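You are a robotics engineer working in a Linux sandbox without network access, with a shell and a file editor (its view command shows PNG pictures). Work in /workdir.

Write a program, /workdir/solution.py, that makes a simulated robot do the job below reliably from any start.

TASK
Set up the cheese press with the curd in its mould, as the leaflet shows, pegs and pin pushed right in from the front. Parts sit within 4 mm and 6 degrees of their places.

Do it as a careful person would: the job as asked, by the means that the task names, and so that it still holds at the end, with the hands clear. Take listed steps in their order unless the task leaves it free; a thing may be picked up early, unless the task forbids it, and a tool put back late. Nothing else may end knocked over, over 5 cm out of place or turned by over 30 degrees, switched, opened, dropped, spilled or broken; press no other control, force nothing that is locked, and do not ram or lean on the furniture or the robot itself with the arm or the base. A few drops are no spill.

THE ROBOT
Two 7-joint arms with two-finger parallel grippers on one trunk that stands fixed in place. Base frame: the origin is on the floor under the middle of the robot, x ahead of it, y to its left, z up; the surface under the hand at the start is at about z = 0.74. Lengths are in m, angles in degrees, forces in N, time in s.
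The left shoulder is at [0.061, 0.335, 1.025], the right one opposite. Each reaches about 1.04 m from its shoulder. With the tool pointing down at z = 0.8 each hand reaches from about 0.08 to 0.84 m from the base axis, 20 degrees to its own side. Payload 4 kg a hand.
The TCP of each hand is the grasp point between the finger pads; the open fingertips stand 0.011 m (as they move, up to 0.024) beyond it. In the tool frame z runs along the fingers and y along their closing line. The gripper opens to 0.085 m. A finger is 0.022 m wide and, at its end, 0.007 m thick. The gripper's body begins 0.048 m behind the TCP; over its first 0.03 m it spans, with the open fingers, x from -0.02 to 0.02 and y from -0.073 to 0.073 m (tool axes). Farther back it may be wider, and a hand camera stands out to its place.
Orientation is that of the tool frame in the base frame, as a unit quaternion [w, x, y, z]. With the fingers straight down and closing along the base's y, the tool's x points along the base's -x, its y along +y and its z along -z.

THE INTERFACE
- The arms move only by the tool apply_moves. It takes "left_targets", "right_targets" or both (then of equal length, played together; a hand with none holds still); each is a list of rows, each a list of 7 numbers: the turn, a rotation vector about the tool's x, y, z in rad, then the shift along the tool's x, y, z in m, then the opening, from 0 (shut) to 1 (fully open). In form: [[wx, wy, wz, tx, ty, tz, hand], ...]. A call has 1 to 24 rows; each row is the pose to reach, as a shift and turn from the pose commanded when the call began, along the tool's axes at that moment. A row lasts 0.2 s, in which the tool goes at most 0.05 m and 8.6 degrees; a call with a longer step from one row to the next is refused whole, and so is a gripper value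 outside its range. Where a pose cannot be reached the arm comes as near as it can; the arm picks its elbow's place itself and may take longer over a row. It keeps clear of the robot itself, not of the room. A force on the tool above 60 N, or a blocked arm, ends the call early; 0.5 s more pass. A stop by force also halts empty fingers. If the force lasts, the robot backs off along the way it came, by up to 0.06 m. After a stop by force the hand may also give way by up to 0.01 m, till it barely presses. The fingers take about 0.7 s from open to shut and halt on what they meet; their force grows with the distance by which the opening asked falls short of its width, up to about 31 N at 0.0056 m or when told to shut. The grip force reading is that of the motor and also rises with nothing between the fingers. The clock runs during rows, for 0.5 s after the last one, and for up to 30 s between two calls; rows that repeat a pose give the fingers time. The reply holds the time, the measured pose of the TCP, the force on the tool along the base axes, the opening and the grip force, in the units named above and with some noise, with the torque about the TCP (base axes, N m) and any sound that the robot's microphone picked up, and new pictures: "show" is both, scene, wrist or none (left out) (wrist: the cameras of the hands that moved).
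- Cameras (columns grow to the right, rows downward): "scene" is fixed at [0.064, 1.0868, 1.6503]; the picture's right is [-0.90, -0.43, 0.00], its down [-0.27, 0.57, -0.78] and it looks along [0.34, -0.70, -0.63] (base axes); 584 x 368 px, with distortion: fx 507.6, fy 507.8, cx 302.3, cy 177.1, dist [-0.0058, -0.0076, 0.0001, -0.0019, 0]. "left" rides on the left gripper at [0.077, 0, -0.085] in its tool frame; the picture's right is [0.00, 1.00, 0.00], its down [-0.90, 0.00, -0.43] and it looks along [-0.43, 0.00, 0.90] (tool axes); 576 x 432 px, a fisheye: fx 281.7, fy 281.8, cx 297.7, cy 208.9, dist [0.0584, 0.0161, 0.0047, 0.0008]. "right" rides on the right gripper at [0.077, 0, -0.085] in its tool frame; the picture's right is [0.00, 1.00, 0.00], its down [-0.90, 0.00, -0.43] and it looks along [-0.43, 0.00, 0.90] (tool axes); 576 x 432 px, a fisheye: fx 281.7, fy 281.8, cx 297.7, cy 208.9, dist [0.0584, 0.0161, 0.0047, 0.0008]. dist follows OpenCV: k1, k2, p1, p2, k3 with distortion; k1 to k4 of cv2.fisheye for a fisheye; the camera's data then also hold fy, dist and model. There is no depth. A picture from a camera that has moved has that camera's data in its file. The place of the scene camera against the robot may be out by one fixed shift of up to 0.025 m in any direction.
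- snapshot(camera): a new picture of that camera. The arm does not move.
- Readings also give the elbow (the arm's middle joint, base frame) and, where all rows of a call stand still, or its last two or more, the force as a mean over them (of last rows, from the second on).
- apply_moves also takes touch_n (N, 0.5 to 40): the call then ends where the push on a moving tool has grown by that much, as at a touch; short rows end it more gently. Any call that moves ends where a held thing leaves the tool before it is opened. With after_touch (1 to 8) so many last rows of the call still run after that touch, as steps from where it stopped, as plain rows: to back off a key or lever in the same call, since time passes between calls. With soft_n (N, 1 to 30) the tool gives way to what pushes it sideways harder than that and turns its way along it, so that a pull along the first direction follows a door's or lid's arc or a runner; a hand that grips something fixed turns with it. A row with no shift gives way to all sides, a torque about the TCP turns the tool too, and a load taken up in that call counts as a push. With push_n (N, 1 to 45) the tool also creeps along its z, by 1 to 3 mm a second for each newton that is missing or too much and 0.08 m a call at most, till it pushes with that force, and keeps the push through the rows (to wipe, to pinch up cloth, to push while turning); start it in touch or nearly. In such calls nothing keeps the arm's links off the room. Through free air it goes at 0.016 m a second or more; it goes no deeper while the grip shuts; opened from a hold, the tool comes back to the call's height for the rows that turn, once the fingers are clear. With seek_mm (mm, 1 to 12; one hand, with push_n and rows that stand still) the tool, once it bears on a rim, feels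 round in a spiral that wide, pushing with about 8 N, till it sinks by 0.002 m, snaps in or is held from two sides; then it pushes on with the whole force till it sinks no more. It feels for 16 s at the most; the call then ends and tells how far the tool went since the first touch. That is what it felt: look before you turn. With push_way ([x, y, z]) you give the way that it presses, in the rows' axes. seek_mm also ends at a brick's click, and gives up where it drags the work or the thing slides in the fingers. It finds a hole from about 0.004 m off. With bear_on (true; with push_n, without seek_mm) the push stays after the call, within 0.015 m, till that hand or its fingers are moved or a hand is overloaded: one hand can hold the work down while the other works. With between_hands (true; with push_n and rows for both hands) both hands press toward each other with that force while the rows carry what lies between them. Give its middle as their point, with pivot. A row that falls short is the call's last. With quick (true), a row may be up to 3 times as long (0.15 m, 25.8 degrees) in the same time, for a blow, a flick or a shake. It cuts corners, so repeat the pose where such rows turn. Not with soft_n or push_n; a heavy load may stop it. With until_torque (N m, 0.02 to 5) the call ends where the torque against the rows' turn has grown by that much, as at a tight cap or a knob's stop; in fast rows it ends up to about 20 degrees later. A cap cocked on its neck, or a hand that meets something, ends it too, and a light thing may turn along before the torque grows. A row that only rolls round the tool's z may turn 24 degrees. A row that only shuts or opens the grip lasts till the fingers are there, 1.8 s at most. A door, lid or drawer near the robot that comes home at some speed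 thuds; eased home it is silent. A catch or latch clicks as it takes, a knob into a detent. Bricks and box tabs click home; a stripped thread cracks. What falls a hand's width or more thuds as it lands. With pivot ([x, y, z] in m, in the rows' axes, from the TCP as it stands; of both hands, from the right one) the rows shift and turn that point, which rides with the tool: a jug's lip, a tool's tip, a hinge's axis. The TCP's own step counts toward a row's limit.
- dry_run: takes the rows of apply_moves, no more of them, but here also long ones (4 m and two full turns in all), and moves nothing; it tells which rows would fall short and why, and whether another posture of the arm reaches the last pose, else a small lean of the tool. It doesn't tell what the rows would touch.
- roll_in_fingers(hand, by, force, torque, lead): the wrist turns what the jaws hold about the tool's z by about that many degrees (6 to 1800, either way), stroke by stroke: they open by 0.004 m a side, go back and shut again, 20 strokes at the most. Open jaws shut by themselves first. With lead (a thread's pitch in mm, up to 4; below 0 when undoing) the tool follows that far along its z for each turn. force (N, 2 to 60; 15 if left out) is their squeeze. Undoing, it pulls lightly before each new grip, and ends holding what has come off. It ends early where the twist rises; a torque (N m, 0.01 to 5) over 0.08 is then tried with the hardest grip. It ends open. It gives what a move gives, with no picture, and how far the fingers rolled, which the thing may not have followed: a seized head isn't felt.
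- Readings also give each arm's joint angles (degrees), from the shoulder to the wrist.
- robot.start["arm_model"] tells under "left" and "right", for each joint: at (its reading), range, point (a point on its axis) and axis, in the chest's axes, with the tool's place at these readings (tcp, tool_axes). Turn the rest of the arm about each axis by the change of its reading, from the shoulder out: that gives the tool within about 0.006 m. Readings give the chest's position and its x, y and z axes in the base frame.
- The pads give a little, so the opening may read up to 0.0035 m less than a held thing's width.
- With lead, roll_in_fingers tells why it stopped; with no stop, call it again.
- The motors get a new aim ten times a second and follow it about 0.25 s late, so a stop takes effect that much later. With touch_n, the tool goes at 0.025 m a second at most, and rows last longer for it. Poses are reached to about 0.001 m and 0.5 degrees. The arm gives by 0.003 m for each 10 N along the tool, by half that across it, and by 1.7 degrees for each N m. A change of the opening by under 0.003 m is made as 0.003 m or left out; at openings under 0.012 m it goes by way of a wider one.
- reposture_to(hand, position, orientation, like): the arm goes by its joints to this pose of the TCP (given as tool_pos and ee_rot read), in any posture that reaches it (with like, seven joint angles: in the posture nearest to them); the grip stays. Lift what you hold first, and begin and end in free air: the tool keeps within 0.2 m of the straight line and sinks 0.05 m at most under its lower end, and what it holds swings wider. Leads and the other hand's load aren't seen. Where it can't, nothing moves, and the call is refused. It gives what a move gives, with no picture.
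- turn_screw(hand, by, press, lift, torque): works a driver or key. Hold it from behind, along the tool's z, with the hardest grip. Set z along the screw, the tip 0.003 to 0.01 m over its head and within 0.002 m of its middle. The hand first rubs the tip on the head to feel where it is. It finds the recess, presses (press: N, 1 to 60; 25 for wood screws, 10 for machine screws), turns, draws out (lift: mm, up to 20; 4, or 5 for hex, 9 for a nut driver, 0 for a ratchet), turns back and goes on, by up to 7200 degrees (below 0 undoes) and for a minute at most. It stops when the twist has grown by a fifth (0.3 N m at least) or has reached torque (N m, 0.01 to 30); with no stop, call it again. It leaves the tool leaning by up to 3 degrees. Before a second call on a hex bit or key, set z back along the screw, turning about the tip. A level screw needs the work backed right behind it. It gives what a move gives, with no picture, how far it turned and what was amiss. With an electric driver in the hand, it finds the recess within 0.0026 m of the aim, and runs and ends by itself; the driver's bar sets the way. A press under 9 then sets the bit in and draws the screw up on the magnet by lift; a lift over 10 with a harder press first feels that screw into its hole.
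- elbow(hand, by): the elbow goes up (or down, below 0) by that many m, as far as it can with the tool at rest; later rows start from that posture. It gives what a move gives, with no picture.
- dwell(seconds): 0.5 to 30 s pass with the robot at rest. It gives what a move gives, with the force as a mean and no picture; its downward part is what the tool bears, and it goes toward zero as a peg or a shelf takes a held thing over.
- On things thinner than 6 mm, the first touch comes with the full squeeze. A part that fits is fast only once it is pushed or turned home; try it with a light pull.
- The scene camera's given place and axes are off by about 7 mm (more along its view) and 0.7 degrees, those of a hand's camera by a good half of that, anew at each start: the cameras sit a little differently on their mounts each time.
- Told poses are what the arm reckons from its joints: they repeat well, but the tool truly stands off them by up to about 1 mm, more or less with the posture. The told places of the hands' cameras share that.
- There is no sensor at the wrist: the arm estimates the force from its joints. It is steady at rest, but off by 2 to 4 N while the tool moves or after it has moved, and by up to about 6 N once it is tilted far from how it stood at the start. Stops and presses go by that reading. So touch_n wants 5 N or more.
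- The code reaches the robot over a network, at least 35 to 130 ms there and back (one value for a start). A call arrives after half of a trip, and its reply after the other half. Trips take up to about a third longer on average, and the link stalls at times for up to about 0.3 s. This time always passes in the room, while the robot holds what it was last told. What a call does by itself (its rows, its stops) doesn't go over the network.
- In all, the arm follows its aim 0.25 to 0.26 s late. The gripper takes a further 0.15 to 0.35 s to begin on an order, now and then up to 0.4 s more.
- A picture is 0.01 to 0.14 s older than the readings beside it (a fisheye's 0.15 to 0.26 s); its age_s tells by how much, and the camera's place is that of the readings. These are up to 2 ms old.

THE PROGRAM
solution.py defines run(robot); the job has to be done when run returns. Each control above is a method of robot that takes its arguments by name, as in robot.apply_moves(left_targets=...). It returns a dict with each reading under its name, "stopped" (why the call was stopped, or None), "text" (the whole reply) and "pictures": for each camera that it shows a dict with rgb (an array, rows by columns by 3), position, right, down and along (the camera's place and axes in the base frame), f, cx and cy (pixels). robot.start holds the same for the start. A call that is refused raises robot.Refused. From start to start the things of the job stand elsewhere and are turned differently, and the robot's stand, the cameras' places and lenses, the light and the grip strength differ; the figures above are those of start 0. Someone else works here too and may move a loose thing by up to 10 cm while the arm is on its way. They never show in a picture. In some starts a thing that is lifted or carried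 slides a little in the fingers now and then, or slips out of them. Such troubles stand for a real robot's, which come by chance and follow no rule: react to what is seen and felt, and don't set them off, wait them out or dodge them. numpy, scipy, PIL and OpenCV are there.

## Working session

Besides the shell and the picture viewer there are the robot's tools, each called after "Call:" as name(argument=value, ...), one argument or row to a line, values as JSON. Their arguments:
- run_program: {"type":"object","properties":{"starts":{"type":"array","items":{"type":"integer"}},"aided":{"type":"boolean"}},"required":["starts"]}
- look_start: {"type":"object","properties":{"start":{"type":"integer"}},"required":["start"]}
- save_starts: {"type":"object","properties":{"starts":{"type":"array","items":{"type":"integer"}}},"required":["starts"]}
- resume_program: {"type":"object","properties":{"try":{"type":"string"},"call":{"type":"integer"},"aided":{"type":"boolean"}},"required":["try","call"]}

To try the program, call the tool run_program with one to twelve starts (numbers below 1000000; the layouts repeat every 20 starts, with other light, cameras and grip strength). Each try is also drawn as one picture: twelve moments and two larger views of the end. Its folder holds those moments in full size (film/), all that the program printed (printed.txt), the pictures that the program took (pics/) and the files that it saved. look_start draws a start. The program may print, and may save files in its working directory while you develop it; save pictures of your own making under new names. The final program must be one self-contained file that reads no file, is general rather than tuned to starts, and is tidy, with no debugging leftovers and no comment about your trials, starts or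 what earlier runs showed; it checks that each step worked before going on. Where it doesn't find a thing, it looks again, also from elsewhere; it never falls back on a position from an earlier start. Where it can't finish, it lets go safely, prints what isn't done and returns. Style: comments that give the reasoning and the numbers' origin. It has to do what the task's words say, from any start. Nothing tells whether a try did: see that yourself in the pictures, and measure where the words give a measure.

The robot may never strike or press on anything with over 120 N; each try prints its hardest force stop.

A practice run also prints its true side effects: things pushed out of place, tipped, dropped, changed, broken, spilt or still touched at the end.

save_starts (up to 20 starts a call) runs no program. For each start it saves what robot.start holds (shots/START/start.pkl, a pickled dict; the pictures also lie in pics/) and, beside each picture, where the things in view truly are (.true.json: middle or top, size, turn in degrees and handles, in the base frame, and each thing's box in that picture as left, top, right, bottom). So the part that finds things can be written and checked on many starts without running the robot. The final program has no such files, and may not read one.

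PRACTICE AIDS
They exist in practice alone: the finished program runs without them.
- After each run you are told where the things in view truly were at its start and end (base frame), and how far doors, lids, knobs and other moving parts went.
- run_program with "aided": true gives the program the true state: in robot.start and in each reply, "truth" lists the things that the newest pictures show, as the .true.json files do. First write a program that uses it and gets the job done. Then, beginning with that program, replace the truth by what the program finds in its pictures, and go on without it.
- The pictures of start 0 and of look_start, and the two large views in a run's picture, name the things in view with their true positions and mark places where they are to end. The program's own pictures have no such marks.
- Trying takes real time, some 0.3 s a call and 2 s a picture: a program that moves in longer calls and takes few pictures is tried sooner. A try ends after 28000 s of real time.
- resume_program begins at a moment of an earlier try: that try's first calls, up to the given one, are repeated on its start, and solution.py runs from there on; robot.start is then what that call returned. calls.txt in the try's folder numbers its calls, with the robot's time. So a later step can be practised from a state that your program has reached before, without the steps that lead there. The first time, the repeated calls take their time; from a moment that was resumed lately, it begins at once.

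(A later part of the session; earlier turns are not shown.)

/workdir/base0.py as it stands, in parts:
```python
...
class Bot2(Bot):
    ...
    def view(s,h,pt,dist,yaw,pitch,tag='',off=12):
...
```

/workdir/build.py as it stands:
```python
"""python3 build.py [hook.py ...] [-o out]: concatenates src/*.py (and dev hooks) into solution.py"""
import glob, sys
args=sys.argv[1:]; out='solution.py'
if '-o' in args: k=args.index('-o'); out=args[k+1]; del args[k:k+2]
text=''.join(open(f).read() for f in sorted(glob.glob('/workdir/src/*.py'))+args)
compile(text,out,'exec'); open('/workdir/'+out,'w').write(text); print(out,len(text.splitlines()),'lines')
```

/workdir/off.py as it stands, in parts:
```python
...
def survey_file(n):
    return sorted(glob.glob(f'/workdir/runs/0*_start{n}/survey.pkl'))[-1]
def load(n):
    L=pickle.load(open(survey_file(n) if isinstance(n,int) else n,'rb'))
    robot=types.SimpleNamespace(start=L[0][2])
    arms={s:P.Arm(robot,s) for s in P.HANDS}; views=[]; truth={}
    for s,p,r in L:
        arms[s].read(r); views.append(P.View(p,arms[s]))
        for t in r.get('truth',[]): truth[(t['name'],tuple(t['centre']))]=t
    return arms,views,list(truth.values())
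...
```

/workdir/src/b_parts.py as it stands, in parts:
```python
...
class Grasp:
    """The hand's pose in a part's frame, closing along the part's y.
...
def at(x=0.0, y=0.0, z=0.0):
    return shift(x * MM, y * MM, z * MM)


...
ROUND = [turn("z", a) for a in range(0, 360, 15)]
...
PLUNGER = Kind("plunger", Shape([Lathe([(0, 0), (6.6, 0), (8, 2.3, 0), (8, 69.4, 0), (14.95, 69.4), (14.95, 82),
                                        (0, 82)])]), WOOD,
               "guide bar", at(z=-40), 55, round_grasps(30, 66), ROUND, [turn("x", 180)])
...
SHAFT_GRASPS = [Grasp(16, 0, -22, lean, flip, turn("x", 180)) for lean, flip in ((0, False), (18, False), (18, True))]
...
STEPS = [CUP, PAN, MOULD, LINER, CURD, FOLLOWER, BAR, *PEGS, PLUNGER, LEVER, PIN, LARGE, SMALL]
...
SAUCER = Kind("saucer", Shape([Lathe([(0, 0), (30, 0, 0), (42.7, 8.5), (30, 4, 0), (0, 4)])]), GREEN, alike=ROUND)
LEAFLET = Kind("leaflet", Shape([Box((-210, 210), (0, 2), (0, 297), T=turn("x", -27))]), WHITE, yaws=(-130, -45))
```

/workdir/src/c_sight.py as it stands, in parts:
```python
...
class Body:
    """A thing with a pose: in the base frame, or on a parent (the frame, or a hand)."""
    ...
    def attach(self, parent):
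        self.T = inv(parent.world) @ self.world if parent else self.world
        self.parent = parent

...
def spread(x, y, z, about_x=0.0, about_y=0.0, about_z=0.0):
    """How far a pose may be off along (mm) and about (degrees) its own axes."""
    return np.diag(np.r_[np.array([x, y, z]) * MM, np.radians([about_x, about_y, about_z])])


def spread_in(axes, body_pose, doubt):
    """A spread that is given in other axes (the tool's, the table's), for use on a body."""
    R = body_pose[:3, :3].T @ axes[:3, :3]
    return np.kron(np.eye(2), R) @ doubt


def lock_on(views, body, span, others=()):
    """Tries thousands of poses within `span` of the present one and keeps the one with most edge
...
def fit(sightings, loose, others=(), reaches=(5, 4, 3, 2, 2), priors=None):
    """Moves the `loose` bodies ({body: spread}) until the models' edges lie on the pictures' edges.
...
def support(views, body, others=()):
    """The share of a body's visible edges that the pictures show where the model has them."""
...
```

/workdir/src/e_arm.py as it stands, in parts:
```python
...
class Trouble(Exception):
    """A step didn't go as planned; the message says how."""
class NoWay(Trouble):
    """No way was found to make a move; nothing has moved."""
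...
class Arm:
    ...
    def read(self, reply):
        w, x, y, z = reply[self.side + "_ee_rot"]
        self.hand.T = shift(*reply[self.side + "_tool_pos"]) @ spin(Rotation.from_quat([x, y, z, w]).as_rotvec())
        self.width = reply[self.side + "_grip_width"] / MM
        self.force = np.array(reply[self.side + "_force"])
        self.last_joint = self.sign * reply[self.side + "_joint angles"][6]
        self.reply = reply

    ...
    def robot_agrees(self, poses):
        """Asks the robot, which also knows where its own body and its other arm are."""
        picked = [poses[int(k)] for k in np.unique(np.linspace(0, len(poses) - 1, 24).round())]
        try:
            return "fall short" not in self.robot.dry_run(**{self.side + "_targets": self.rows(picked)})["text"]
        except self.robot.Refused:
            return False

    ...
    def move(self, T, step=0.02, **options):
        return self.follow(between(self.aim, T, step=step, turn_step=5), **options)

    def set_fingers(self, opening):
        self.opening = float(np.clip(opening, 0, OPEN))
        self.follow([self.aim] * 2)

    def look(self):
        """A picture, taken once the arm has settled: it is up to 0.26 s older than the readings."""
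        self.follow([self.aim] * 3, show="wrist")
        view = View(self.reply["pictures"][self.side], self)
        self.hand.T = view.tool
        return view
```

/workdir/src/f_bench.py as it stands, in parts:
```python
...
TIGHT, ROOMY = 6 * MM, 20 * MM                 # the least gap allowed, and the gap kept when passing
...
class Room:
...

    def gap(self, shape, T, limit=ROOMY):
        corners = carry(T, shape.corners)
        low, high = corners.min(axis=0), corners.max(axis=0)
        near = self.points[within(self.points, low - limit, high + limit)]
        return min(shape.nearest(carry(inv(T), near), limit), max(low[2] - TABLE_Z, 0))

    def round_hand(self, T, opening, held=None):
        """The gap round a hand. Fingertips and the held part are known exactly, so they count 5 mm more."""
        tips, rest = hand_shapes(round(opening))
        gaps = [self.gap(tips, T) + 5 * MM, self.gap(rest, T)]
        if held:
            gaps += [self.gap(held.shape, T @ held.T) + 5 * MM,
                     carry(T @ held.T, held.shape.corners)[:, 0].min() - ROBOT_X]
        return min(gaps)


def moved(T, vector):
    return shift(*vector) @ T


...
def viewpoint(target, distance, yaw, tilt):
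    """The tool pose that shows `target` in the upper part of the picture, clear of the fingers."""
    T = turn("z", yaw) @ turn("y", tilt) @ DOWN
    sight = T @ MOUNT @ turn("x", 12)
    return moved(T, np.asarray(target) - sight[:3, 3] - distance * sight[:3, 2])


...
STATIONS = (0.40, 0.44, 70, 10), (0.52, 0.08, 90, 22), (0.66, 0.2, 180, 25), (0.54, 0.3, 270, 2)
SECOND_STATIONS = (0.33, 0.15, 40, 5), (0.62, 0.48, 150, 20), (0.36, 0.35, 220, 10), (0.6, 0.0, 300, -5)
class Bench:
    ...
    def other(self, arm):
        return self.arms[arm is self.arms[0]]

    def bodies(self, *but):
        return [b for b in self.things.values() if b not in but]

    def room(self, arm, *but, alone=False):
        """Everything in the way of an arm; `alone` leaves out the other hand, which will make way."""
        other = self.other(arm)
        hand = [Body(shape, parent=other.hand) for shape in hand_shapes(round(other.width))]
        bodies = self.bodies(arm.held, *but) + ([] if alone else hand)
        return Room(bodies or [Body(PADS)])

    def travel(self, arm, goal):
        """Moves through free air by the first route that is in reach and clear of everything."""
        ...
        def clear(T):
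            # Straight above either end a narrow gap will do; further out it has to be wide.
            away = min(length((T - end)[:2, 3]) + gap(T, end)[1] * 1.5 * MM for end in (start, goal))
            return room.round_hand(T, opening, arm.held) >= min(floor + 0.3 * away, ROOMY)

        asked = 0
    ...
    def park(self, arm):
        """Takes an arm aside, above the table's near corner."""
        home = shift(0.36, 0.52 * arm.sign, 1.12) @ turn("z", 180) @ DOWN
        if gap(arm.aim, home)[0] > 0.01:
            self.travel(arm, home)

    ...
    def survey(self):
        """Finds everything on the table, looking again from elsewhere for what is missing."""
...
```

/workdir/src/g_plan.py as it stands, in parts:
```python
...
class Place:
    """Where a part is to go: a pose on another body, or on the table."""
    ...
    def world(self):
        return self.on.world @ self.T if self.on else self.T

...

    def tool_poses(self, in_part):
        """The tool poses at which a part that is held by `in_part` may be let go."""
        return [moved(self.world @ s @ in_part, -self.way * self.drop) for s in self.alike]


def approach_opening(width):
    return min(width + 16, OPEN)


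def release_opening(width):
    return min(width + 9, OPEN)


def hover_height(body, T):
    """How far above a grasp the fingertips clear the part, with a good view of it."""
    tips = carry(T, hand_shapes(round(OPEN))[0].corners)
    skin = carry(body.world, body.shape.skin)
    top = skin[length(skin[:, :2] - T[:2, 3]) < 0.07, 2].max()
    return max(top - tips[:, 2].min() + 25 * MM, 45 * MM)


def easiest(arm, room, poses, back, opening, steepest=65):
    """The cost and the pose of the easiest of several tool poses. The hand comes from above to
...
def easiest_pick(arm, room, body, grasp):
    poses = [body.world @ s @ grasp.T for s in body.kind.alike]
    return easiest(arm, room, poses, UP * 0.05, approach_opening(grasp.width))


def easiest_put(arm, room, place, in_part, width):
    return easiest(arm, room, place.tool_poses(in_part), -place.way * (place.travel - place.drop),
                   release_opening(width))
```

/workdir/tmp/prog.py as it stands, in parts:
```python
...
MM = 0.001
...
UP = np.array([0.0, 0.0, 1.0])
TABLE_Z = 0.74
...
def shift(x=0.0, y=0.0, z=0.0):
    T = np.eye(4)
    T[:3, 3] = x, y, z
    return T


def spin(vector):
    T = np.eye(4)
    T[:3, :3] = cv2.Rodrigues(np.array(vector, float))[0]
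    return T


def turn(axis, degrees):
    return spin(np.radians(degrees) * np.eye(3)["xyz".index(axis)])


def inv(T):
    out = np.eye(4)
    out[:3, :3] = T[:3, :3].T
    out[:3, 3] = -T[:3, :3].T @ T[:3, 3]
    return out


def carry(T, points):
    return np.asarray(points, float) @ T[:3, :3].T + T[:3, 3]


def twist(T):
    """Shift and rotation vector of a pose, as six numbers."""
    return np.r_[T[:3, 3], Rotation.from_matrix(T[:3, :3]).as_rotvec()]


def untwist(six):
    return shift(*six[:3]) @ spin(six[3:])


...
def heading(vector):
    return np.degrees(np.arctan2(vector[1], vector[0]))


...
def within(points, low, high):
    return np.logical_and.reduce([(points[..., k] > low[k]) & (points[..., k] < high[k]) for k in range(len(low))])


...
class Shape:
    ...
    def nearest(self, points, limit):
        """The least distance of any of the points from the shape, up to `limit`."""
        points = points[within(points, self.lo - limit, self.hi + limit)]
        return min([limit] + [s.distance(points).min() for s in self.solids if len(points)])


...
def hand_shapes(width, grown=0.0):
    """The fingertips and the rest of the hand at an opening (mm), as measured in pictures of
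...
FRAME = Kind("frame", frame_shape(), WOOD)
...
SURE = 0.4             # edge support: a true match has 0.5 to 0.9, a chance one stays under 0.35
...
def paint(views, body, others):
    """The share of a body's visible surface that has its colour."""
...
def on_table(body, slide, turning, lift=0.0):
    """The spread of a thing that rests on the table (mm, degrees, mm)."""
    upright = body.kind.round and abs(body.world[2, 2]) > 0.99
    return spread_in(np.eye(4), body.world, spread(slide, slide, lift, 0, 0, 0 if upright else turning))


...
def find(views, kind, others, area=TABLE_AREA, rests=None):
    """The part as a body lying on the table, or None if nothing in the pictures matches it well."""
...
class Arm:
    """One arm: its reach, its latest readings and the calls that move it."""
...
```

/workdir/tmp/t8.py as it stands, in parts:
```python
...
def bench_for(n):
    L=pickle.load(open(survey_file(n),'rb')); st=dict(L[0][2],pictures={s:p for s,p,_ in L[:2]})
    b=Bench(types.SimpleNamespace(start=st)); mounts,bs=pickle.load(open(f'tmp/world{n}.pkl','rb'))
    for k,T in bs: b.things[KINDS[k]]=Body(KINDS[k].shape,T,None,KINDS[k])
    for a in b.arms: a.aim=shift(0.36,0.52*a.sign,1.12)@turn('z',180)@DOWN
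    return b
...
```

View /workdir/start0/pics/000_scene.png

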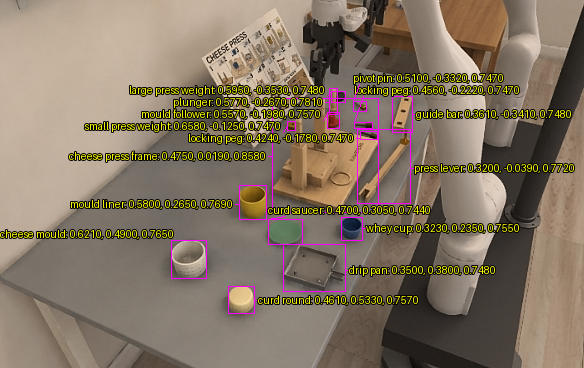

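```bash
cd /workdir && python3 - <<'EOF'
import re
def sub(path, old, new, count=1):
    s=open(path).read(); assert old in s, (path, old); open(path,'w').write(s.replace(old,new,count))

sub('src/f_bench.py','''    def gap(self, shape, T, limit=ROOMY):
        corners = carry(T, shape.corners)
        low, high = corners.min(axis=0), corners.max(axis=0)
        near = self.points[within(self.points, low - limit, high + limit)]
        return min(shape.nearest(carry(inv(T), near), limit), max(low[2] - TABLE_Z, 0))
''','''    def gap(self, shape, T, table=True):
        corners = carry(T, shape.corners)
        low, high = corners.min(axis=0), corners.max(axis=0)
        near = self.points[within(self.points, low - ROOMY, high + ROOMY)]
        return min(shape.nearest(carry(inv(T), near), ROOMY), max(low[2] - TABLE_Z, 0) if table else ROOMY)
''')
sub('src/f_bench.py','gaps = [self.gap(tips, T) + 5 * MM, self.gap(rest, T)]','gaps = [self.gap(tips, T, table=False) + 5 * MM, self.gap(rest, T)]')
sub('src/f_bench.py','''            return room.round_hand(T, opening, arm.held) >= min(floor + 0.3 * away, ROOMY)
''','''            # Until the table has been surveyed, the hand stays over everything that may stand on it.
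            high = FRAME in self.things or T[2, 3] > min(SAFE_Z, start[2, 3], goal[2, 3]) - MM
            return high and room.round_hand(T, opening, arm.held) >= min(floor + 0.3 * away, ROOMY)
''') if False else None
sub('src/e_arm.py','''        self.hand.T = view.tool
        return view''','''        self.aim = self.hand.T = view.tool           # later moves count from where the hand really is
        return view''')
EOF
python3 - <<'EOF'
import sys; sys.path.insert(0,'/workdir')
from off import *
from prog import *
for st in STATIONS+SECOND_STATIONS:
    x,y,yaw,tilt=st
    T=viewpoint((x,y,TABLE_Z),0.43,yaw,tilt); print(st,T[:3,3], min(carry(T,s.corners)[:,2].min() for s in hand_shapes(85)))
for n in range(20):
    L=pickle.load(open(survey_file(n),'rb')); r=L[0][2]
    print(n,r['left_tool_pos'],r['right_tool_pos'],r['left_joint angles'],r['right_joint angles'])
    if n<3:
        for (s,p,r),st in zip(L[2:],[0,0,1,2,3,1,2,3]):
            x,y,yaw,tilt=STATIONS[st]; sg=1 if s=='left' else -1
            T=viewpoint((x,y*sg,TABLE_Z),0.43,yaw*sg,tilt); w,a,b,c=r[s+'_ee_rot']
            M=shift(*r[s+'_tool_pos'])@spin(Rotation.from_quat([a,b,c,w]).as_rotvec())
            e=twist(inv(T)@M); print('   ',s,e[:3]*1e3,np.degrees(e[3:]),r[s+'_force'])
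EOF
```

```text
(0.4, 0.44, 70, 10) [0.4119 0.4727 1.0721] 1.0595583544589207
(0.52, 0.08, 90, 22) [0.52   0.1831 1.0576] 1.0434740596575085
(0.66, 0.2, 180, 25) [0.5404 0.2    1.0518] 1.0373400583428474
(0.54, 0.3, 270, 2) [0.54   0.3117 1.0737] 1.0625406324469728
(0.33, 0.15, 40, 5) [0.3344 0.1537 1.0739] 1.0621575155971394
(0.62, 0.48, 150, 20) [0.5404 0.526  1.061 ] 1.0471022265042995
(0.36, 0.35, 220, 10) [0.3333 0.3276 1.0721] 1.0595583544589207
(0.6, 0.0, 300, -5) [0.5738 0.0453 1.0698] 1.0580818504733203
0 [0.4456, 0.1123, 1.0815] [0.429, -0.1659, 1.0994] [10.5, 20.4, -27.9, 77.4, 9.4, 84.5, 142.2] [-9.0, 17.5, -45.7, 81.4, 12.5, 86.3, 143.8]
    left [-0.0979  0.0701 -0.4048] [ 0.0973 -0.1329 -0.0509] [0.0, 1.5, 0.0]
    right [ 0.1603 -0.1555  0.1485] [-0.1628 -0.2264  0.0452] [-0.2, 1.7, -1.3]
    right [0.5019 0.1    0.1181] [-0.0641 -0.079  -0.095 ] [0.7, 0.1, -0.7]
    right [ 0.1655 -0.4    -0.3754] [0.2237 0.1819 0.0496] [0.4, 1.3, -1.0]
    right [0.1537 0.3    0.1376] [ 0.2459 -0.1362 -0.1578] [0.8, 0.9, -2.4]
    left [0.2416 0.1    0.2286] [-0.0641 -0.079  -0.095 ] [-0.6, 2.0, -0.4]
    left [0.1838 0.3    0.2952] [0.1119 0.07   0.0248] [-1.1, 2.4, -0.8]
    left [-0.3495  0.4     0.2201] [0.0782 0.0258 0.1634] [-0.9, 2.7, 0.8]
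1 [0.4454, 0.113, 1.0915] [0.4715, -0.2696, 1.0479] [10.8, 20.1, -27.6, 75.8, 9.2, 86.2, 142.4] [-36.8, 32.8, -75.3, 86.8, 31.7, 84.9, 141.0]
    left [-0.1078  0.4802 -0.1019] [ 0.0834 -0.1353  0.108 ] [0.2, -1.2, -1.1]
    right [ 0.5584 -0.1468 -0.289 ] [ 0.0557  0.0574 -0.1901] [1.2, -1.7, 1.1]
    right [-0.0366  0.      0.1163] [ 0.0155 -0.1586 -0.0795] [0.2, -1.6, -2.1]
    right [-0.3477  0.1     0.4887] [-0.     -0.0419  0.    ] [-0.6, 0.2, 0.2]
    right [0.0538 0.4    0.1341] [0.162  0.1068 0.0028] [-0.6, -1.8, 0.0]
    left [ 0.354   0.1    -0.0495] [-0.0619 -0.1432  0.3183] [0.5, 0.1, -1.0]
    left [-0.0881  0.2     0.1684] [ 0.1119 -0.0419  0.0248] [-0.7, -0.4, 0.0]
    left [-0.425  0.2   -0.483] [ 0.0838 -0.1362 -0.1606] [1.1, 0.0, 0.4]
2 [0.4531, 0.0786, 1.0599] [0.46, -0.2896, 1.1048] [20.1, 23.0, -19.3, 76.3, 7.5, 81.9, 141.1] [-40.9, 27.8, -76.0, 80.4, 27.0, 92.1, 147.7]
    left [-0.362  -0.0836  0.1579] [-0.0617 -0.1048 -0.0648] [-1.0, -0.9, 0.3]
    right [ 0.0967 -0.2239 -0.5735] [ 0.2286  0.083  -0.3351] [0.0, 0.4, 2.2]
    right [-0.222  -0.4     0.0413] [ 0.0796 -0.0636  0.0155] [0.7, 1.4, 2.9]
    right [-0.5835 -0.      0.0477] [-0.0248 -0.0419  0.1119] [-0.5, 0.6, 0.7]
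    right [ 0.3641  0.     -0.1552] [0.081  0.0258 0.0014] [-1.4, 0.8, 2.6]
    left [0.4448 0.3    0.5265] [-0.0309  0.175   0.1591] [-2.2, -0.7, -0.4]
    left [-0.1487  0.2    -0.4115] [-0.1367 -0.0419  0.0871] [-0.4, -0.2, -1.3]
    left [-0.5389 -0.1    -0.0867] [-0.3269 -0.0552  0.1564] [0.2, -0.2, 0.4]
3 [0.482, 0.2514, 1.0435] [0.5016, -0.2076, 1.0061] [-32.4, 34.1, -73.5, 85.0, 32.6, 85.0, 138.8] [-18.5, 32.6, -56.3, 84.7, 27.4, 77.3, 140.5]
4 [0.4526, 0.082, 1.1065] [0.5066, -0.407, 1.0336] [19.9, 22.2, -19.6, 69.0, 7.2, 89.9, 141.9] [29.4, 29.2, 63.5, 84.8, -26.1, 82.0, -145.1]
5 [0.4154, 0.198, 1.0751] [0.4115, -0.2046, 1.0841] [-3.0, 11.4, -28.6, 89.9, 5.5, 80.1, 153.9] [-32.1, 21.3, -72.6, 88.7, 20.3, 84.8, 138.8]
6 [0.5144, 0.1742, 1.0187] [0.4273, -0.1692, 1.096] [-1.1, 28.3, -32.5, 79.0, 15.2, 77.0, 148.4] [-10.0, 17.2, -46.2, 82.3, 12.4, 85.7, 144.2]
7 [0.4926, 0.2296, 1.0624] [0.4393, -0.1352, 1.0643] [-16.8, 24.8, -46.3, 79.7, 17.8, 82.9, 150.9] [-1.3, 20.8, -41.2, 82.9, 13.7, 81.3, 140.1]
8 [0.4446, 0.1176, 1.0826] [0.484, -0.2476, 1.024] [12.3, 19.4, -24.1, 78.0, 7.8, 84.3, 144.0] [-30.5, 33.2, -68.8, 87.4, 31.2, 80.7, 140.0]
9 [0.4401, 0.1329, 1.0742] [0.4919, -0.2314, 1.0113] [6.1, 18.8, -30.1, 81.3, 9.3, 82.4, 143.9] [-25.0, 32.5, -62.1, 86.9, 29.1, 78.1, 140.6]
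10 [0.5149, 0.1746, 1.0458] [0.4841, -0.2481, 1.0152] [-0.7, 27.3, -32.0, 75.1, 14.2, 81.5, 149.4] [-27.9, 30.2, -61.4, 88.6, 27.1, 77.2, 143.8]
11 [0.5022, 0.208, 1.0156] [0.4393, -0.1357, 1.0442] [-10.6, 27.2, -40.5, 83.6, 17.9, 75.7, 148.7] [0.4, 20.7, -37.9, 86.0, 12.8, 77.6, 140.8]
12 [0.5177, 0.1654, 1.0166] [0.4632, -0.283, 1.0639] [3.2, 28.2, -26.9, 78.0, 12.7, 76.7, 149.7] [-41.1, 33.7, -81.4, 86.2, 33.3, 88.5, 140.4]
13 [0.376, -0.011, 1.012] [0.4447, -0.415, 1.0444] [45.3, 23.0, -2.5, 83.8, 1.0, 73.2, 132.0] [42.4, 27.8, 83.7, 94.4, -27.8, 83.2, -135.8]
14 [0.4546, 0.0715, 1.0319] [0.4804, -0.2525, 1.0183] [23.4, 24.1, -14.9, 79.4, 6.2, 77.3, 141.5] [-29.6, 30.5, -63.5, 88.8, 27.7, 78.1, 143.4]
15 [0.4501, 0.0953, 1.0552] [0.4753, -0.2647, 1.0288] [15.8, 22.0, -22.8, 79.2, 8.5, 80.5, 141.5] [-34.9, 32.7, -71.9, 88.7, 31.4, 81.4, 140.9]
16 [0.4363, 0.1461, 1.0931] [0.4592, -0.2911, 1.0961] [-2.2, 18.8, -40.3, 79.8, 12.1, 85.7, 142.4] [-42.2, 29.3, -78.6, 82.1, 28.6, 91.3, 146.0]
17 [0.448, 0.1032, 1.0371] [0.5429, -0.3638, 1.0042] [7.6, 23.6, -34.1, 82.6, 13.3, 77.8, 137.7] [27.5, 31.9, 53.3, 82.3, -25.7, 78.4, -153.2]
18 [0.5382, 0.075, 1.0231] [0.4273, -0.3359, 1.0948] [14.8, 35.8, -26.0, 64.0, 14.9, 83.3, 141.8] [118.1, -33.6, 81.1, 91.1, 33.3, 93.9, 143.9]
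19 [0.4183, 0.1897, 1.1094] [0.4985, -0.2162, 1.0137] [-0.7, 11.7, -27.7, 83.1, 5.3, 86.6, 153.2] [-18.6, 30.4, -53.4, 84.7, 24.6, 77.2, 143.5]
```

```bash
cd /workdir && cat > src/h_skill.py <<'EOF'


# ---------------------------------------------------------------- taking and putting

TOUCH = 7.0            # N: the force reading wanders by up to 4 N while the arm moves


class Fitter(Bench):
    """Takes parts and puts them in place, looking before and after each move that matters."""

    def look(self, arm):
        return arm.look()

    def matches(self, views, body):
        others = self.bodies(body)
        return support(views, body, others) > SURE and paint(views, body, others) > 0.25

    def track(self, views, body):
        """Brings the pose of a thing on the table up to date; False if it is no longer about there."""
        others, before = self.bodies(body), body.T
        lock_on(views, body, on_table(body, 4, 4), others)
        fit([(v, body) for v in views], {body: on_table(body, 3, 3, 0.7)}, others, (4, 3, 2, 2))
        if self.matches(views, body):
            return True
        body.T = before
        middle = carry(before, body.shape.middle)[:2]
        found = find(views[-1:], body.kind, others, np.array([middle - 0.14, middle + 0.14]))
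        if found:
            body.T = found.T
        return bool(found)

    def take(self, arm, body, grasp):
        """Grips a part and lifts it."""
        self.park(self.other(arm))
        arm.set_fingers(approach_opening(grasp.width))
        for _ in range(4):
            _, T = easiest_pick(arm, self.room(arm, body), body, grasp)
            if T is None:
                raise NoWay(f"the {arm.side} hand can't get at the {body.kind.name}")
            in_part, lift = inv(body.world) @ T, UP * hover_height(body, T)
            self.travel(arm, moved(T, lift))
            views = [self.look(arm)]
            if not self.track(views, body):
                raise Trouble(f"the {body.kind.name} is no longer where it was")
            if gap(T, body.world @ in_part)[0] > 0.008:
                continue
            arm.move(moved(body.world @ in_part, lift))
            stopped = arm.move(body.world @ in_part, 0.004, touch_n=TOUCH)
            views.append(self.look(arm))
            if not stopped:
                fit([(v, body) for v in views], {body: on_table(body, 1.5, 1.5, 0.7)}, self.bodies(body), (3, 2, 2))
                if self.matches(views[1:], body):
                    break
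            arm.move(moved(arm.aim, lift))
        else:
            raise Trouble(f"the fingers didn't get round the {body.kind.name}")
        arm.move(body.world @ in_part)
        self.grip(arm, body, grasp, in_part)
        self.look(arm)
        arm.move(moved(arm.aim, lift), 0.008)
        self.check_hold(arm, self.look(arm))

    def grip(self, arm, body, grasp, in_part):
        arm.set_fingers(grasp.width - body.kind.squeeze)
        if not -5 < arm.width - grasp.width < 3:
            arm.set_fingers(approach_opening(grasp.width))
            raise Trouble(f"the fingers closed to {arm.width:.0f} mm on the {body.kind.name}")
        # The pads centre and square the part; along them it stays where it was.
        error = twist(inv(body.world @ in_part) @ arm.hand.T) * (1, 0, 1, 0, 1, 0)
        body.T, body.parent = inv(in_part @ untwist(error)), arm.hand
        arm.held, arm.grasp = body, grasp

    def check_hold(self, arm, view):
        body = arm.held
        others = self.bodies(body)
        fit([(view, body)], {body: spread_in(np.eye(4), body.T, spread(0.7, 0.3, 0.5, 0.3, 1, 0.5))}, others, (3, 2, 2))

    def refit_press(self, view, on):
        """Refits the frame, and the part on it that takes the next one, as this picture shows them."""
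        frame = self.things[FRAME]
        frame.T = shift(*frame.T[:2, 3], TABLE_Z) @ turn("z", heading(frame.T[:3, 0]))
        lock_on([view], frame, on_table(frame, 3, 1.5), self.bodies(frame))
        fit([(view, frame)], {frame: spread(2, 2, 1, 0.15, 0.15, 1)}, self.bodies(frame), (4, 3, 2, 2))
        if on is not frame:
            fit([(view, on)], {on: spread(0.7, 0.7, 0.3, 0.2, 0.2, 0 if on.kind.round else 0.5)}, self.bodies(on), (3, 2, 2))

    def bring(self, arm, place):
        """Carries the held part to the start of its way in, and lines it up there by sight."""
        body = arm.held
        _, T = easiest_put(arm, self.room(arm), place, inv(body.T), arm.grasp.width)
        if T is None:
            raise NoWay(f"the {arm.side} hand can't bring the {body.kind.name} to its place")
        place.T = place.T @ inv(place.world) @ moved(T @ body.T, place.way * place.drop)
        self.travel(arm, place.tool(body, place.travel))
        self.line_up(arm, place, place.travel)

    def line_up(self, arm, place, back):
        for _ in range(3):
            view = self.look(arm)
            self.check_hold(arm, view)
            if place.on:
                self.refit_press(view, place.on)
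            T = place.tool(arm.held, back)
            off = gap(arm.aim, T)[0]
            arm.move(T)
            if off < 1.2 * MM:
                break

    def insert(self, arm, place):
        body = arm.held
        stopped = arm.move(place.tool(body, place.drop - (0 if place.drop else 1.5 * MM)), 0.002, touch_n=TOUCH)
        short = (place.tool(body, place.drop) - arm.hand.T)[:3, 3] @ place.way
        print(f"  {body.kind.name}: short {short / MM:.1f} {stopped and 'touch'} {arm.force}")
        self.look(arm)
        if short > 4 * MM:
            raise Trouble(f"the {body.kind.name} stuck {short / MM:.0f} mm short of its place")

    def let_go(self, arm, place):
        body = arm.held
        arm.set_fingers(release_opening(arm.grasp.width))
        body.T, body.parent, arm.held = place.T, place.on, None
        arm.move(moved(arm.aim, -place.way * (place.travel - place.drop)), 0.008)
        view = self.look(arm)
        if place.on:
            self.refit_press(view, place.on)
        fit([(view, body)], {body: spread(1.5, 1.5, 1.5, 1, 1, 0 if body.kind.round else 1)}, self.bodies(body))
        print("  off its seat by", np.round(twist(inv(place.T) @ body.T) * [1e3, 1e3, 1e3, 57.3, 57.3, 57.3], 1),
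              round(support([view], body, self.bodies(body)), 2))

    def place_of(self, kind):
        on = next(b for k, b in self.things.items() if k.name == kind.on)
        return Place(kind, on, kind.seat, kind.way, kind.travel, kind.drop)

    def choose(self, body, place):
        """The hand and the grasp with which a part is easiest to take and to put."""
        room, options = self.room(self.arms[0], body, alone=True), []
        for arm, grasp in itertools.product(self.arms, body.kind.grasps):
            cost = grasp.cost + easiest_pick(arm, room, body, grasp)[0]
            if cost < np.inf:
                options.append((cost + easiest_put(arm, room, place, grasp.T, grasp.width)[0], arm, grasp))
        return min(options, key=lambda o: o[0], default=(np.inf, None, None))

    def pass_plunger(self, body, place):
        room = self.room(self.arms[0], body, alone=True)
        options = []
        for giver in self.arms:
            taker = self.other(giver)
            pick, shaft = min(((g.cost + easiest_pick(giver, room, body, g)[0], g) for g in SHAFT_GRASPS),
                              key=lambda o: o[0])
            put, head = min(((g.cost + easiest_put(taker, room, place, g.T, g.width)[0], g) for g in PLUNGER.grasps),
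                            key=lambda o: o[0])
            options.append((pick + put, giver, shaft, head))
        cost, giver, shaft, head = min(options, key=lambda o: o[0])
        taker = self.other(giver)
        self.take(giver, body, shaft)
        # The plunger lies level between the hands, its head toward the taker.
        meeting = shift(0.44, 0, 1.14) @ turn("x", 90 * giver.sign) @ at(z=-41)
        _, T = easiest(giver, self.room(giver), [meeting @ s @ inv(body.T) for s in ROUND], UP * 0, shaft.width, 120)
        self.travel(giver, T)
        self.check_hold(giver, self.look(giver))
        taker.set_fingers(approach_opening(head.width))
        away = body.world[:3, 2] * 0.06
        _, T = easiest(taker, self.room(taker, body, alone=True), [body.world @ s @ head.T for s in ROUND], away,
                       head.width, 120)
        in_part = inv(body.world) @ T
        self.travel(taker, moved(T, away))
        body.attach(None)
        views = []
        for back in (0, 0):
            views.append(self.look(taker))
            others = self.bodies(body) + self.look(giver).fingers
            lock_on(views, body, spread(2, 2, 2), others)
            fit([(v, body) for v in views], {body: spread(2, 2, 2, 1, 1, 0)}, others, (4, 3, 2, 2))
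            if len(views) == 1:
                taker.move(moved(body.world @ in_part, away))
            taker.move(body.world @ in_part, 0.004, touch_n=TOUCH)
        self.grip(taker, body, head, in_part)
        giver.set_fingers(40)
        giver.held = None
        giver.move(moved(giver.aim, -away), 0.008)
        self.park(giver)
        return taker

    def fit_part(self, kind):
        body, place = self.things[kind], self.place_of(kind)
        if kind is PLUNGER:
            arm = self.pass_plunger(body, place)
        else:
            cost, arm, grasp = self.choose(body, place)
            if cost == np.inf:
                raise NoWay(f"no hand can take the {kind.name} to its place")
            print(f"{kind.name}: {arm.side} {kind.grasps.index(grasp)} {cost:.1f}")
            self.take(arm, body, grasp)
        self.bring(arm, place)
        self.insert(arm, place)
        self.let_go(arm, place)
EOF
cat > src/i_run.py <<'EOF'


def run(robot):
    fitter = Fitter(robot)
    fitter.survey()
    for kind in STEPS:
        fitter.fit_part(kind)
    for arm in fitter.arms:
        fitter.park(arm)
EOF
python3 - <<'EOF'
def sub(path, old, new, count=1):
    s=open(path).read(); assert old in s, (path, old); open(path,'w').write(s.replace(old,new,count))
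sub('/workdir/src/g_plan.py','''    def tool_poses(self, in_part):''','''    def tool(self, held, back):
        """The tool pose at which a held part is `back` short of its place."""
        return moved(self.world @ inv(held.T), -self.way * back)

    def tool_poses(self, in_part):''')
sub('/workdir/src/g_plan.py','''    return easiest(arm, room, poses, UP * 0.05, approach_opening(grasp.width))''','''    return easiest(arm, room, poses, UP * hover_height(body, poses[0]), approach_opening(grasp.width))''')
EOF
cat > hooks/log.py <<'EOF'


# ======================= development hook: logging and checkpoints
import pickle, time, traceback, base64, zlib
np.set_printoptions(precision=1, suppress=True, linewidth=200)
_ALL = {k.name: k for k in [FRAME, SAUCER, LEAFLET] + STEPS}
_LOG, _CALLS, _T0 = [], [0], time.time()


def _state(f):
    def pname(p):
        return None if p is None else p.kind.name if p.kind else next(a.side for a in f.arms if a.hand is p)
    return dict(things={k.name: (b.T.copy(), pname(b.parent)) for k, b in f.things.items()},
                arms={a.side: dict(mount=a.mount.T.copy(), hand=a.hand.T.copy(), aim=a.aim.copy(), opening=a.opening,
                                   width=a.width, held=a.held and a.held.kind.name,
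                                   grasp=a.grasp and dict(a.grasp.__dict__)) for a in f.arms})


def _restore(f, s):
    f.things = {_ALL[n]: Body(_ALL[n].shape, T, None, _ALL[n]) for n, (T, p) in s['things'].items()}
    hands = {a.side: a.hand for a in f.arms}
    for n, (T, p) in s['things'].items():
        f.things[_ALL[n]].parent = hands.get(p) or (f.things[_ALL[p]] if p else None)
    for a in f.arms:
        d = s['arms'][a.side]
        a.mount.T, a.hand.T, a.aim, a.opening, a.width = d['mount'], d['hand'], d['aim'], d['opening'], d['width']
        a.held = d['held'] and f.things[_ALL[d['held']]]
        if d['grasp']:
            a.grasp = Grasp.__new__(Grasp); a.grasp.__dict__.update(d['grasp'])


class _Robot:
    def __init__(self, robot, start):
        self._r, self.start, self.Refused = robot, start, robot.Refused
        self.trace = open('trace.txt', 'w')

    def __getattr__(self, name):
        def call(**kw):
            _CALLS[0] += 1
            r = getattr(self._r, name)(**kw)
            side = 'left' if 'left_targets' in kw else 'right' if 'right_targets' in kw else kw.get('hand')
            if name == 'dry_run':
                if 'fall short' in r['text']:
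                    print(_CALLS[0], 'dry', r['text'][:300], file=self.trace)
            elif side:
                rows = kw.get(side + '_targets', [[0] * 7])
                who = '<'.join(fr.name for fr in traceback.extract_stack()[-3:-7:-1])
                print(_CALLS[0], f"t={r['time_s']:.0f}", side[0], who, len(rows), np.array(rows[-1][3:6]) * 1e3,
                      {k: v for k, v in kw.items() if 'targets' not in k} or '', 'pos', np.array(r[side + '_tool_pos']) * 1e3, 'F', r[side + '_force'],
                      'w', round(r[side + '_grip_width'] * 1e3, 1), 'g', r[side + '_grasp_force'], r['stopped'] or '',
                      [l for l in r['text'].splitlines() if 'sound' in l.lower() or 'hear' in l.lower()] or '', file=self.trace, flush=True)
            return r
        return call


_FITTER = []
_init, _armlook = Fitter.__init__, Arm.look


def _finit(self, robot):
    _init(self, robot); _FITTER.append(self)


def _look(arm):
    f = _FITTER[0]
    if _LOG and 'after' not in _LOG[-1]:
        _LOG[-1]['after'] = _state(f)
    view = _armlook(arm)
    pic = dict(arm.reply['pictures'][arm.side]); pic['rgb'] = cv2.imencode('.png', np.asarray(pic['rgb']))[1]
    _LOG.append(dict(call=_CALLS[0], side=arm.side, pic=pic, before=_state(f), who='<'.join(fr.name for fr in traceback.extract_stack()[-2:-6:-1] if fr.name != 'look'),
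                     step=_STEP[0], reply={k: v for k, v in arm.reply.items() if k != 'pictures'}))
    return view


_follow = Arm.follow


def _afollow(arm, poses, **o):
    if _LOG and 'after' not in _LOG[-1]:
        _LOG[-1]['after'] = _state(_FITTER[0])
    return _follow(arm, poses, **o)


_STEP, _MARKS, _fit_part = ['survey'], {}, Fitter.fit_part


def _fit(self, kind, *a):
    _STEP[0] = kind.name
    _MARKS.setdefault(kind.name, (_CALLS[0], _state(self)))
    print(f'[{kind.name} call {_CALLS[0]} {time.time() - _T0:.0f}s]')
    return _fit_part(self, kind, *a)


Fitter.__init__, Arm.look, Arm.follow, Fitter.fit_part = _finit, _look, _afollow, _fit
_run = run
RESUME = None


def run(robot):
    start = dict(robot.start)
    if RESUME:
        first, _CALLS[0], name, state = pickle.loads(zlib.decompress(base64.b64decode(RESUME)))
        start = {**first, **start, 'pictures': {s: dict(p, rgb=np.zeros((432, 576, 3), np.uint8)) for s, p in first['pictures'].items()}}
        Fitter.survey = lambda self: _restore(self, state)
        del STEPS[:[k.name for k in STEPS].index(name)]
    try:
        _run(_Robot(robot, start))
    except Exception:
        traceback.print_exc(limit=-3)
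        print(traceback.format_exc().splitlines()[-1])
    finally:
        if _LOG and 'after' not in _LOG[-1]:
            _LOG[-1]['after'] = _state(_FITTER[0])
        start['pictures'] = {s: dict(p, rgb=cv2.imencode('.png', np.asarray(p['rgb']))[1]) for s, p in start['pictures'].items() if s != 'scene'}
        pickle.dump(dict(start=start, log=_LOG, marks=_MARKS, end=_state(_FITTER[0])), open('log.pkl', 'wb'))
        print(f'[end call {_CALLS[0]} {time.time() - _T0:.0f}s]')
EOF
python3 build.py hooks/log.py && export OMP_NUM_THREADS=1 OPENBLAS_NUM_THREADS=1 && python3 tmp/t8.py 0 1 2 7 12 17
```

```text
solution.py 1479 lines
 0 cup r0:0.3 pan l1:3.0 moul l0:0.7 line l0:1.3 curd l0:1.7 foll r0:1.6 bar r2:1.1 peg l2:3.2 peg l2:2.4 plun [r0:0.6 r0:0.0>l0:0.1] leve l0:0.7 pin l2:3.7 lar r0:0.1 sma r0:1.6 3s
 1 cup l0:0.3 pan l1:2.5 moul l0:0.7 line l0:1.4 curd l2:2.5 foll r2:2.1 bar r2:1.2 peg l2:3.2 peg l2:2.5 plun [r2:0.8 r0:0.0>l0:0.1] leve l0:1.1 pin [l4:7.0 l4:5.1>l1:3.1] lar r0:0.2 sma r0:1.7 3s
 2 cup l0:0.3 pan l1:3.1 moul l0:0.8 line l2:3.6 curd l0:1.8 foll r0:1.5 bar r1:1.1 peg l2:2.8 peg l2:2.2 plun [r0:0.8 r0:0.0>r2:0.8] leve r0:1.5 pin [XX XX>r1:2.8] lar r0:0.1 sma r1:2.4 3s
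 7 cup l0:0.3 pan [l1:6.2 l1:4.0>l1:2.2] moul l0:1.1 line l0:1.3 curd l0:1.7 foll r0:1.5 bar r0:0.4 peg l2:2.9 peg l2:2.2 plun [r0:0.4 r0:0.0>l0:0.1] leve l0:0.7 pin [XX XX>r1:2.8] lar r1:0.9 sma l2:2.2 3s
12 cup r0:0.3 pan l2:4.6 moul l0:0.7 line l0:1.4 curd l0:2.0 foll r0:1.5 bar l2:1.0 peg [XX XX>r2:1.8] peg l2:2.1 plun [r0:0.1 r0:0.0>l0:0.1] leve r0:0.7 pin [l4:8.0 l4:5.4>r1:2.8] lar r0:0.1 sma r0:1.5 3s
17 cup r0:0.5 pan [l1:5.1 l4:0.8>l1:2.2] moul l0:0.7 line l0:1.2 curd l0:1.7 foll r0:1.5 bar r0:0.5 peg l2:3.0 peg l2:2.4 plun [r0:0.1 r0:0.0>l0:0.1] leve l0:0.7 pin [XX XX>l1:2.8] lar l2:0.9 sma r1:2.4 3s
```

Call:
run_program(
  starts=[0],
)

```text
start 0: the program ran to its end; ended at 164 s after 85 calls; force stops 0; side effects: none; picture: runs/011_start0/film.png
truly, at the start (base frame, m): cheese press frame middle [0.475, 0.019, 0.858], turned -89.0 degrees; whey cup middle [0.323, 0.235, 0.755], turned 8.0 degrees; drip pan middle [0.35, 0.38, 0.748], turned -86.0 degrees; cheese mould middle [0.621, 0.49, 0.765], turned -99.0 degrees; mould liner middle [0.58, 0.265, 0.769], turned 130.0 degrees; curd round middle [0.461, 0.533, 0.757], turned -132.0 degrees; mould follower middle [0.557, -0.198, 0.757], turned -173.0 degrees; guide bar middle [0.361, -0.341, 0.748], turned 98.0 degrees; locking peg middle [0.424, -0.178, 0.747], turned -97.0 degrees; locking peg middle [0.456, -0.222, 0.747], turned -68.0 degrees; plunger middle [0.577, -0.267, 0.781], turned -113.0 degrees; press lever middle [0.32, -0.039, 0.772], turned -96.0 degrees; pivot pin middle [0.51, -0.332, 0.747], turned -120.0 degrees; large press weight middle [0.595, -0.353, 0.748], turned 118.0 degrees; small press weight middle [0.658, -0.125, 0.747], turned -50.0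 degrees; curd saucer middle [0.47, 0.305, 0.744], turned -90.0 degrees
truly, at the end (base frame, m): cheese press frame middle [0.475, 0.019, 0.858], turned -89.0 degrees; whey cup middle [0.415, 0.072, 0.775], turned 10.0 degrees; drip pan middle [0.491, 0.074, 0.805], turned -88.0 degrees; cheese mould middle [0.621, 0.49, 0.765], turned -99.0 degrees; mould liner middle [0.58, 0.265, 0.769], turned 130.0 degrees; curd round middle [0.461, 0.533, 0.757], turned -132.0 degrees; mould follower middle [0.557, -0.198, 0.757], turned -173.0 degrees; guide bar middle [0.361, -0.341, 0.748], turned 98.0 degrees; locking peg middle [0.424, -0.178, 0.747], turned -97.0 degrees; locking peg middle [0.456, -0.222, 0.747], turned -68.0 degrees; plunger middle [0.577, -0.267, 0.781], turned -113.0 degrees; press lever middle [0.32, -0.039, 0.772], turned -96.0 degrees; pivot pin middle [0.51, -0.332, 0.747], turned -120.0 degrees; large press weight middle [0.595, -0.353, 0.748], turned 118.0 degrees; small press weight middle [0.658, -0.125, 0.747], turned -50.0 degrees; curd saucer middle [0.47, 0.305, 0.744], turned -90.0 degrees
[whey cup call 29 59s]
whey cup: right 0 0.3
  whey cup: short 1.3 touch [-0.3  0.1 -0.9]
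  off its seat by [ 0.7 -0.2  1.6  0.   0.1 -0. ] 0.72
[drip pan call 53 109s]
drip pan: left 1 3.0
  drip pan: short 0.6 None [-1.1  2.8  4.5]
  off its seat by [ 0.4  0.3  0.5 -0.2 -0.3  0.2] 0.3
[mould call 80 160s]
mould: left 0 0.8
Traceback (most recent call last):
  File "solution.py", line 1454, in _fit
    return _fit_part(self, kind, *a)
  File "solution.py", line 1351, in fit_part
    self.take(arm, body, grasp)
    ~~~~~~~~~^^^^^^^^^^^^^^^^^^
  File "solution.py", line 1202, in take
    raise Trouble(f"the {body.kind.name} is no longer where it was")
<run_path>.Trouble: the mould is no longer where it was
<run_path>.Trouble: the mould is no longer where it was
[end call 85 167s]
```

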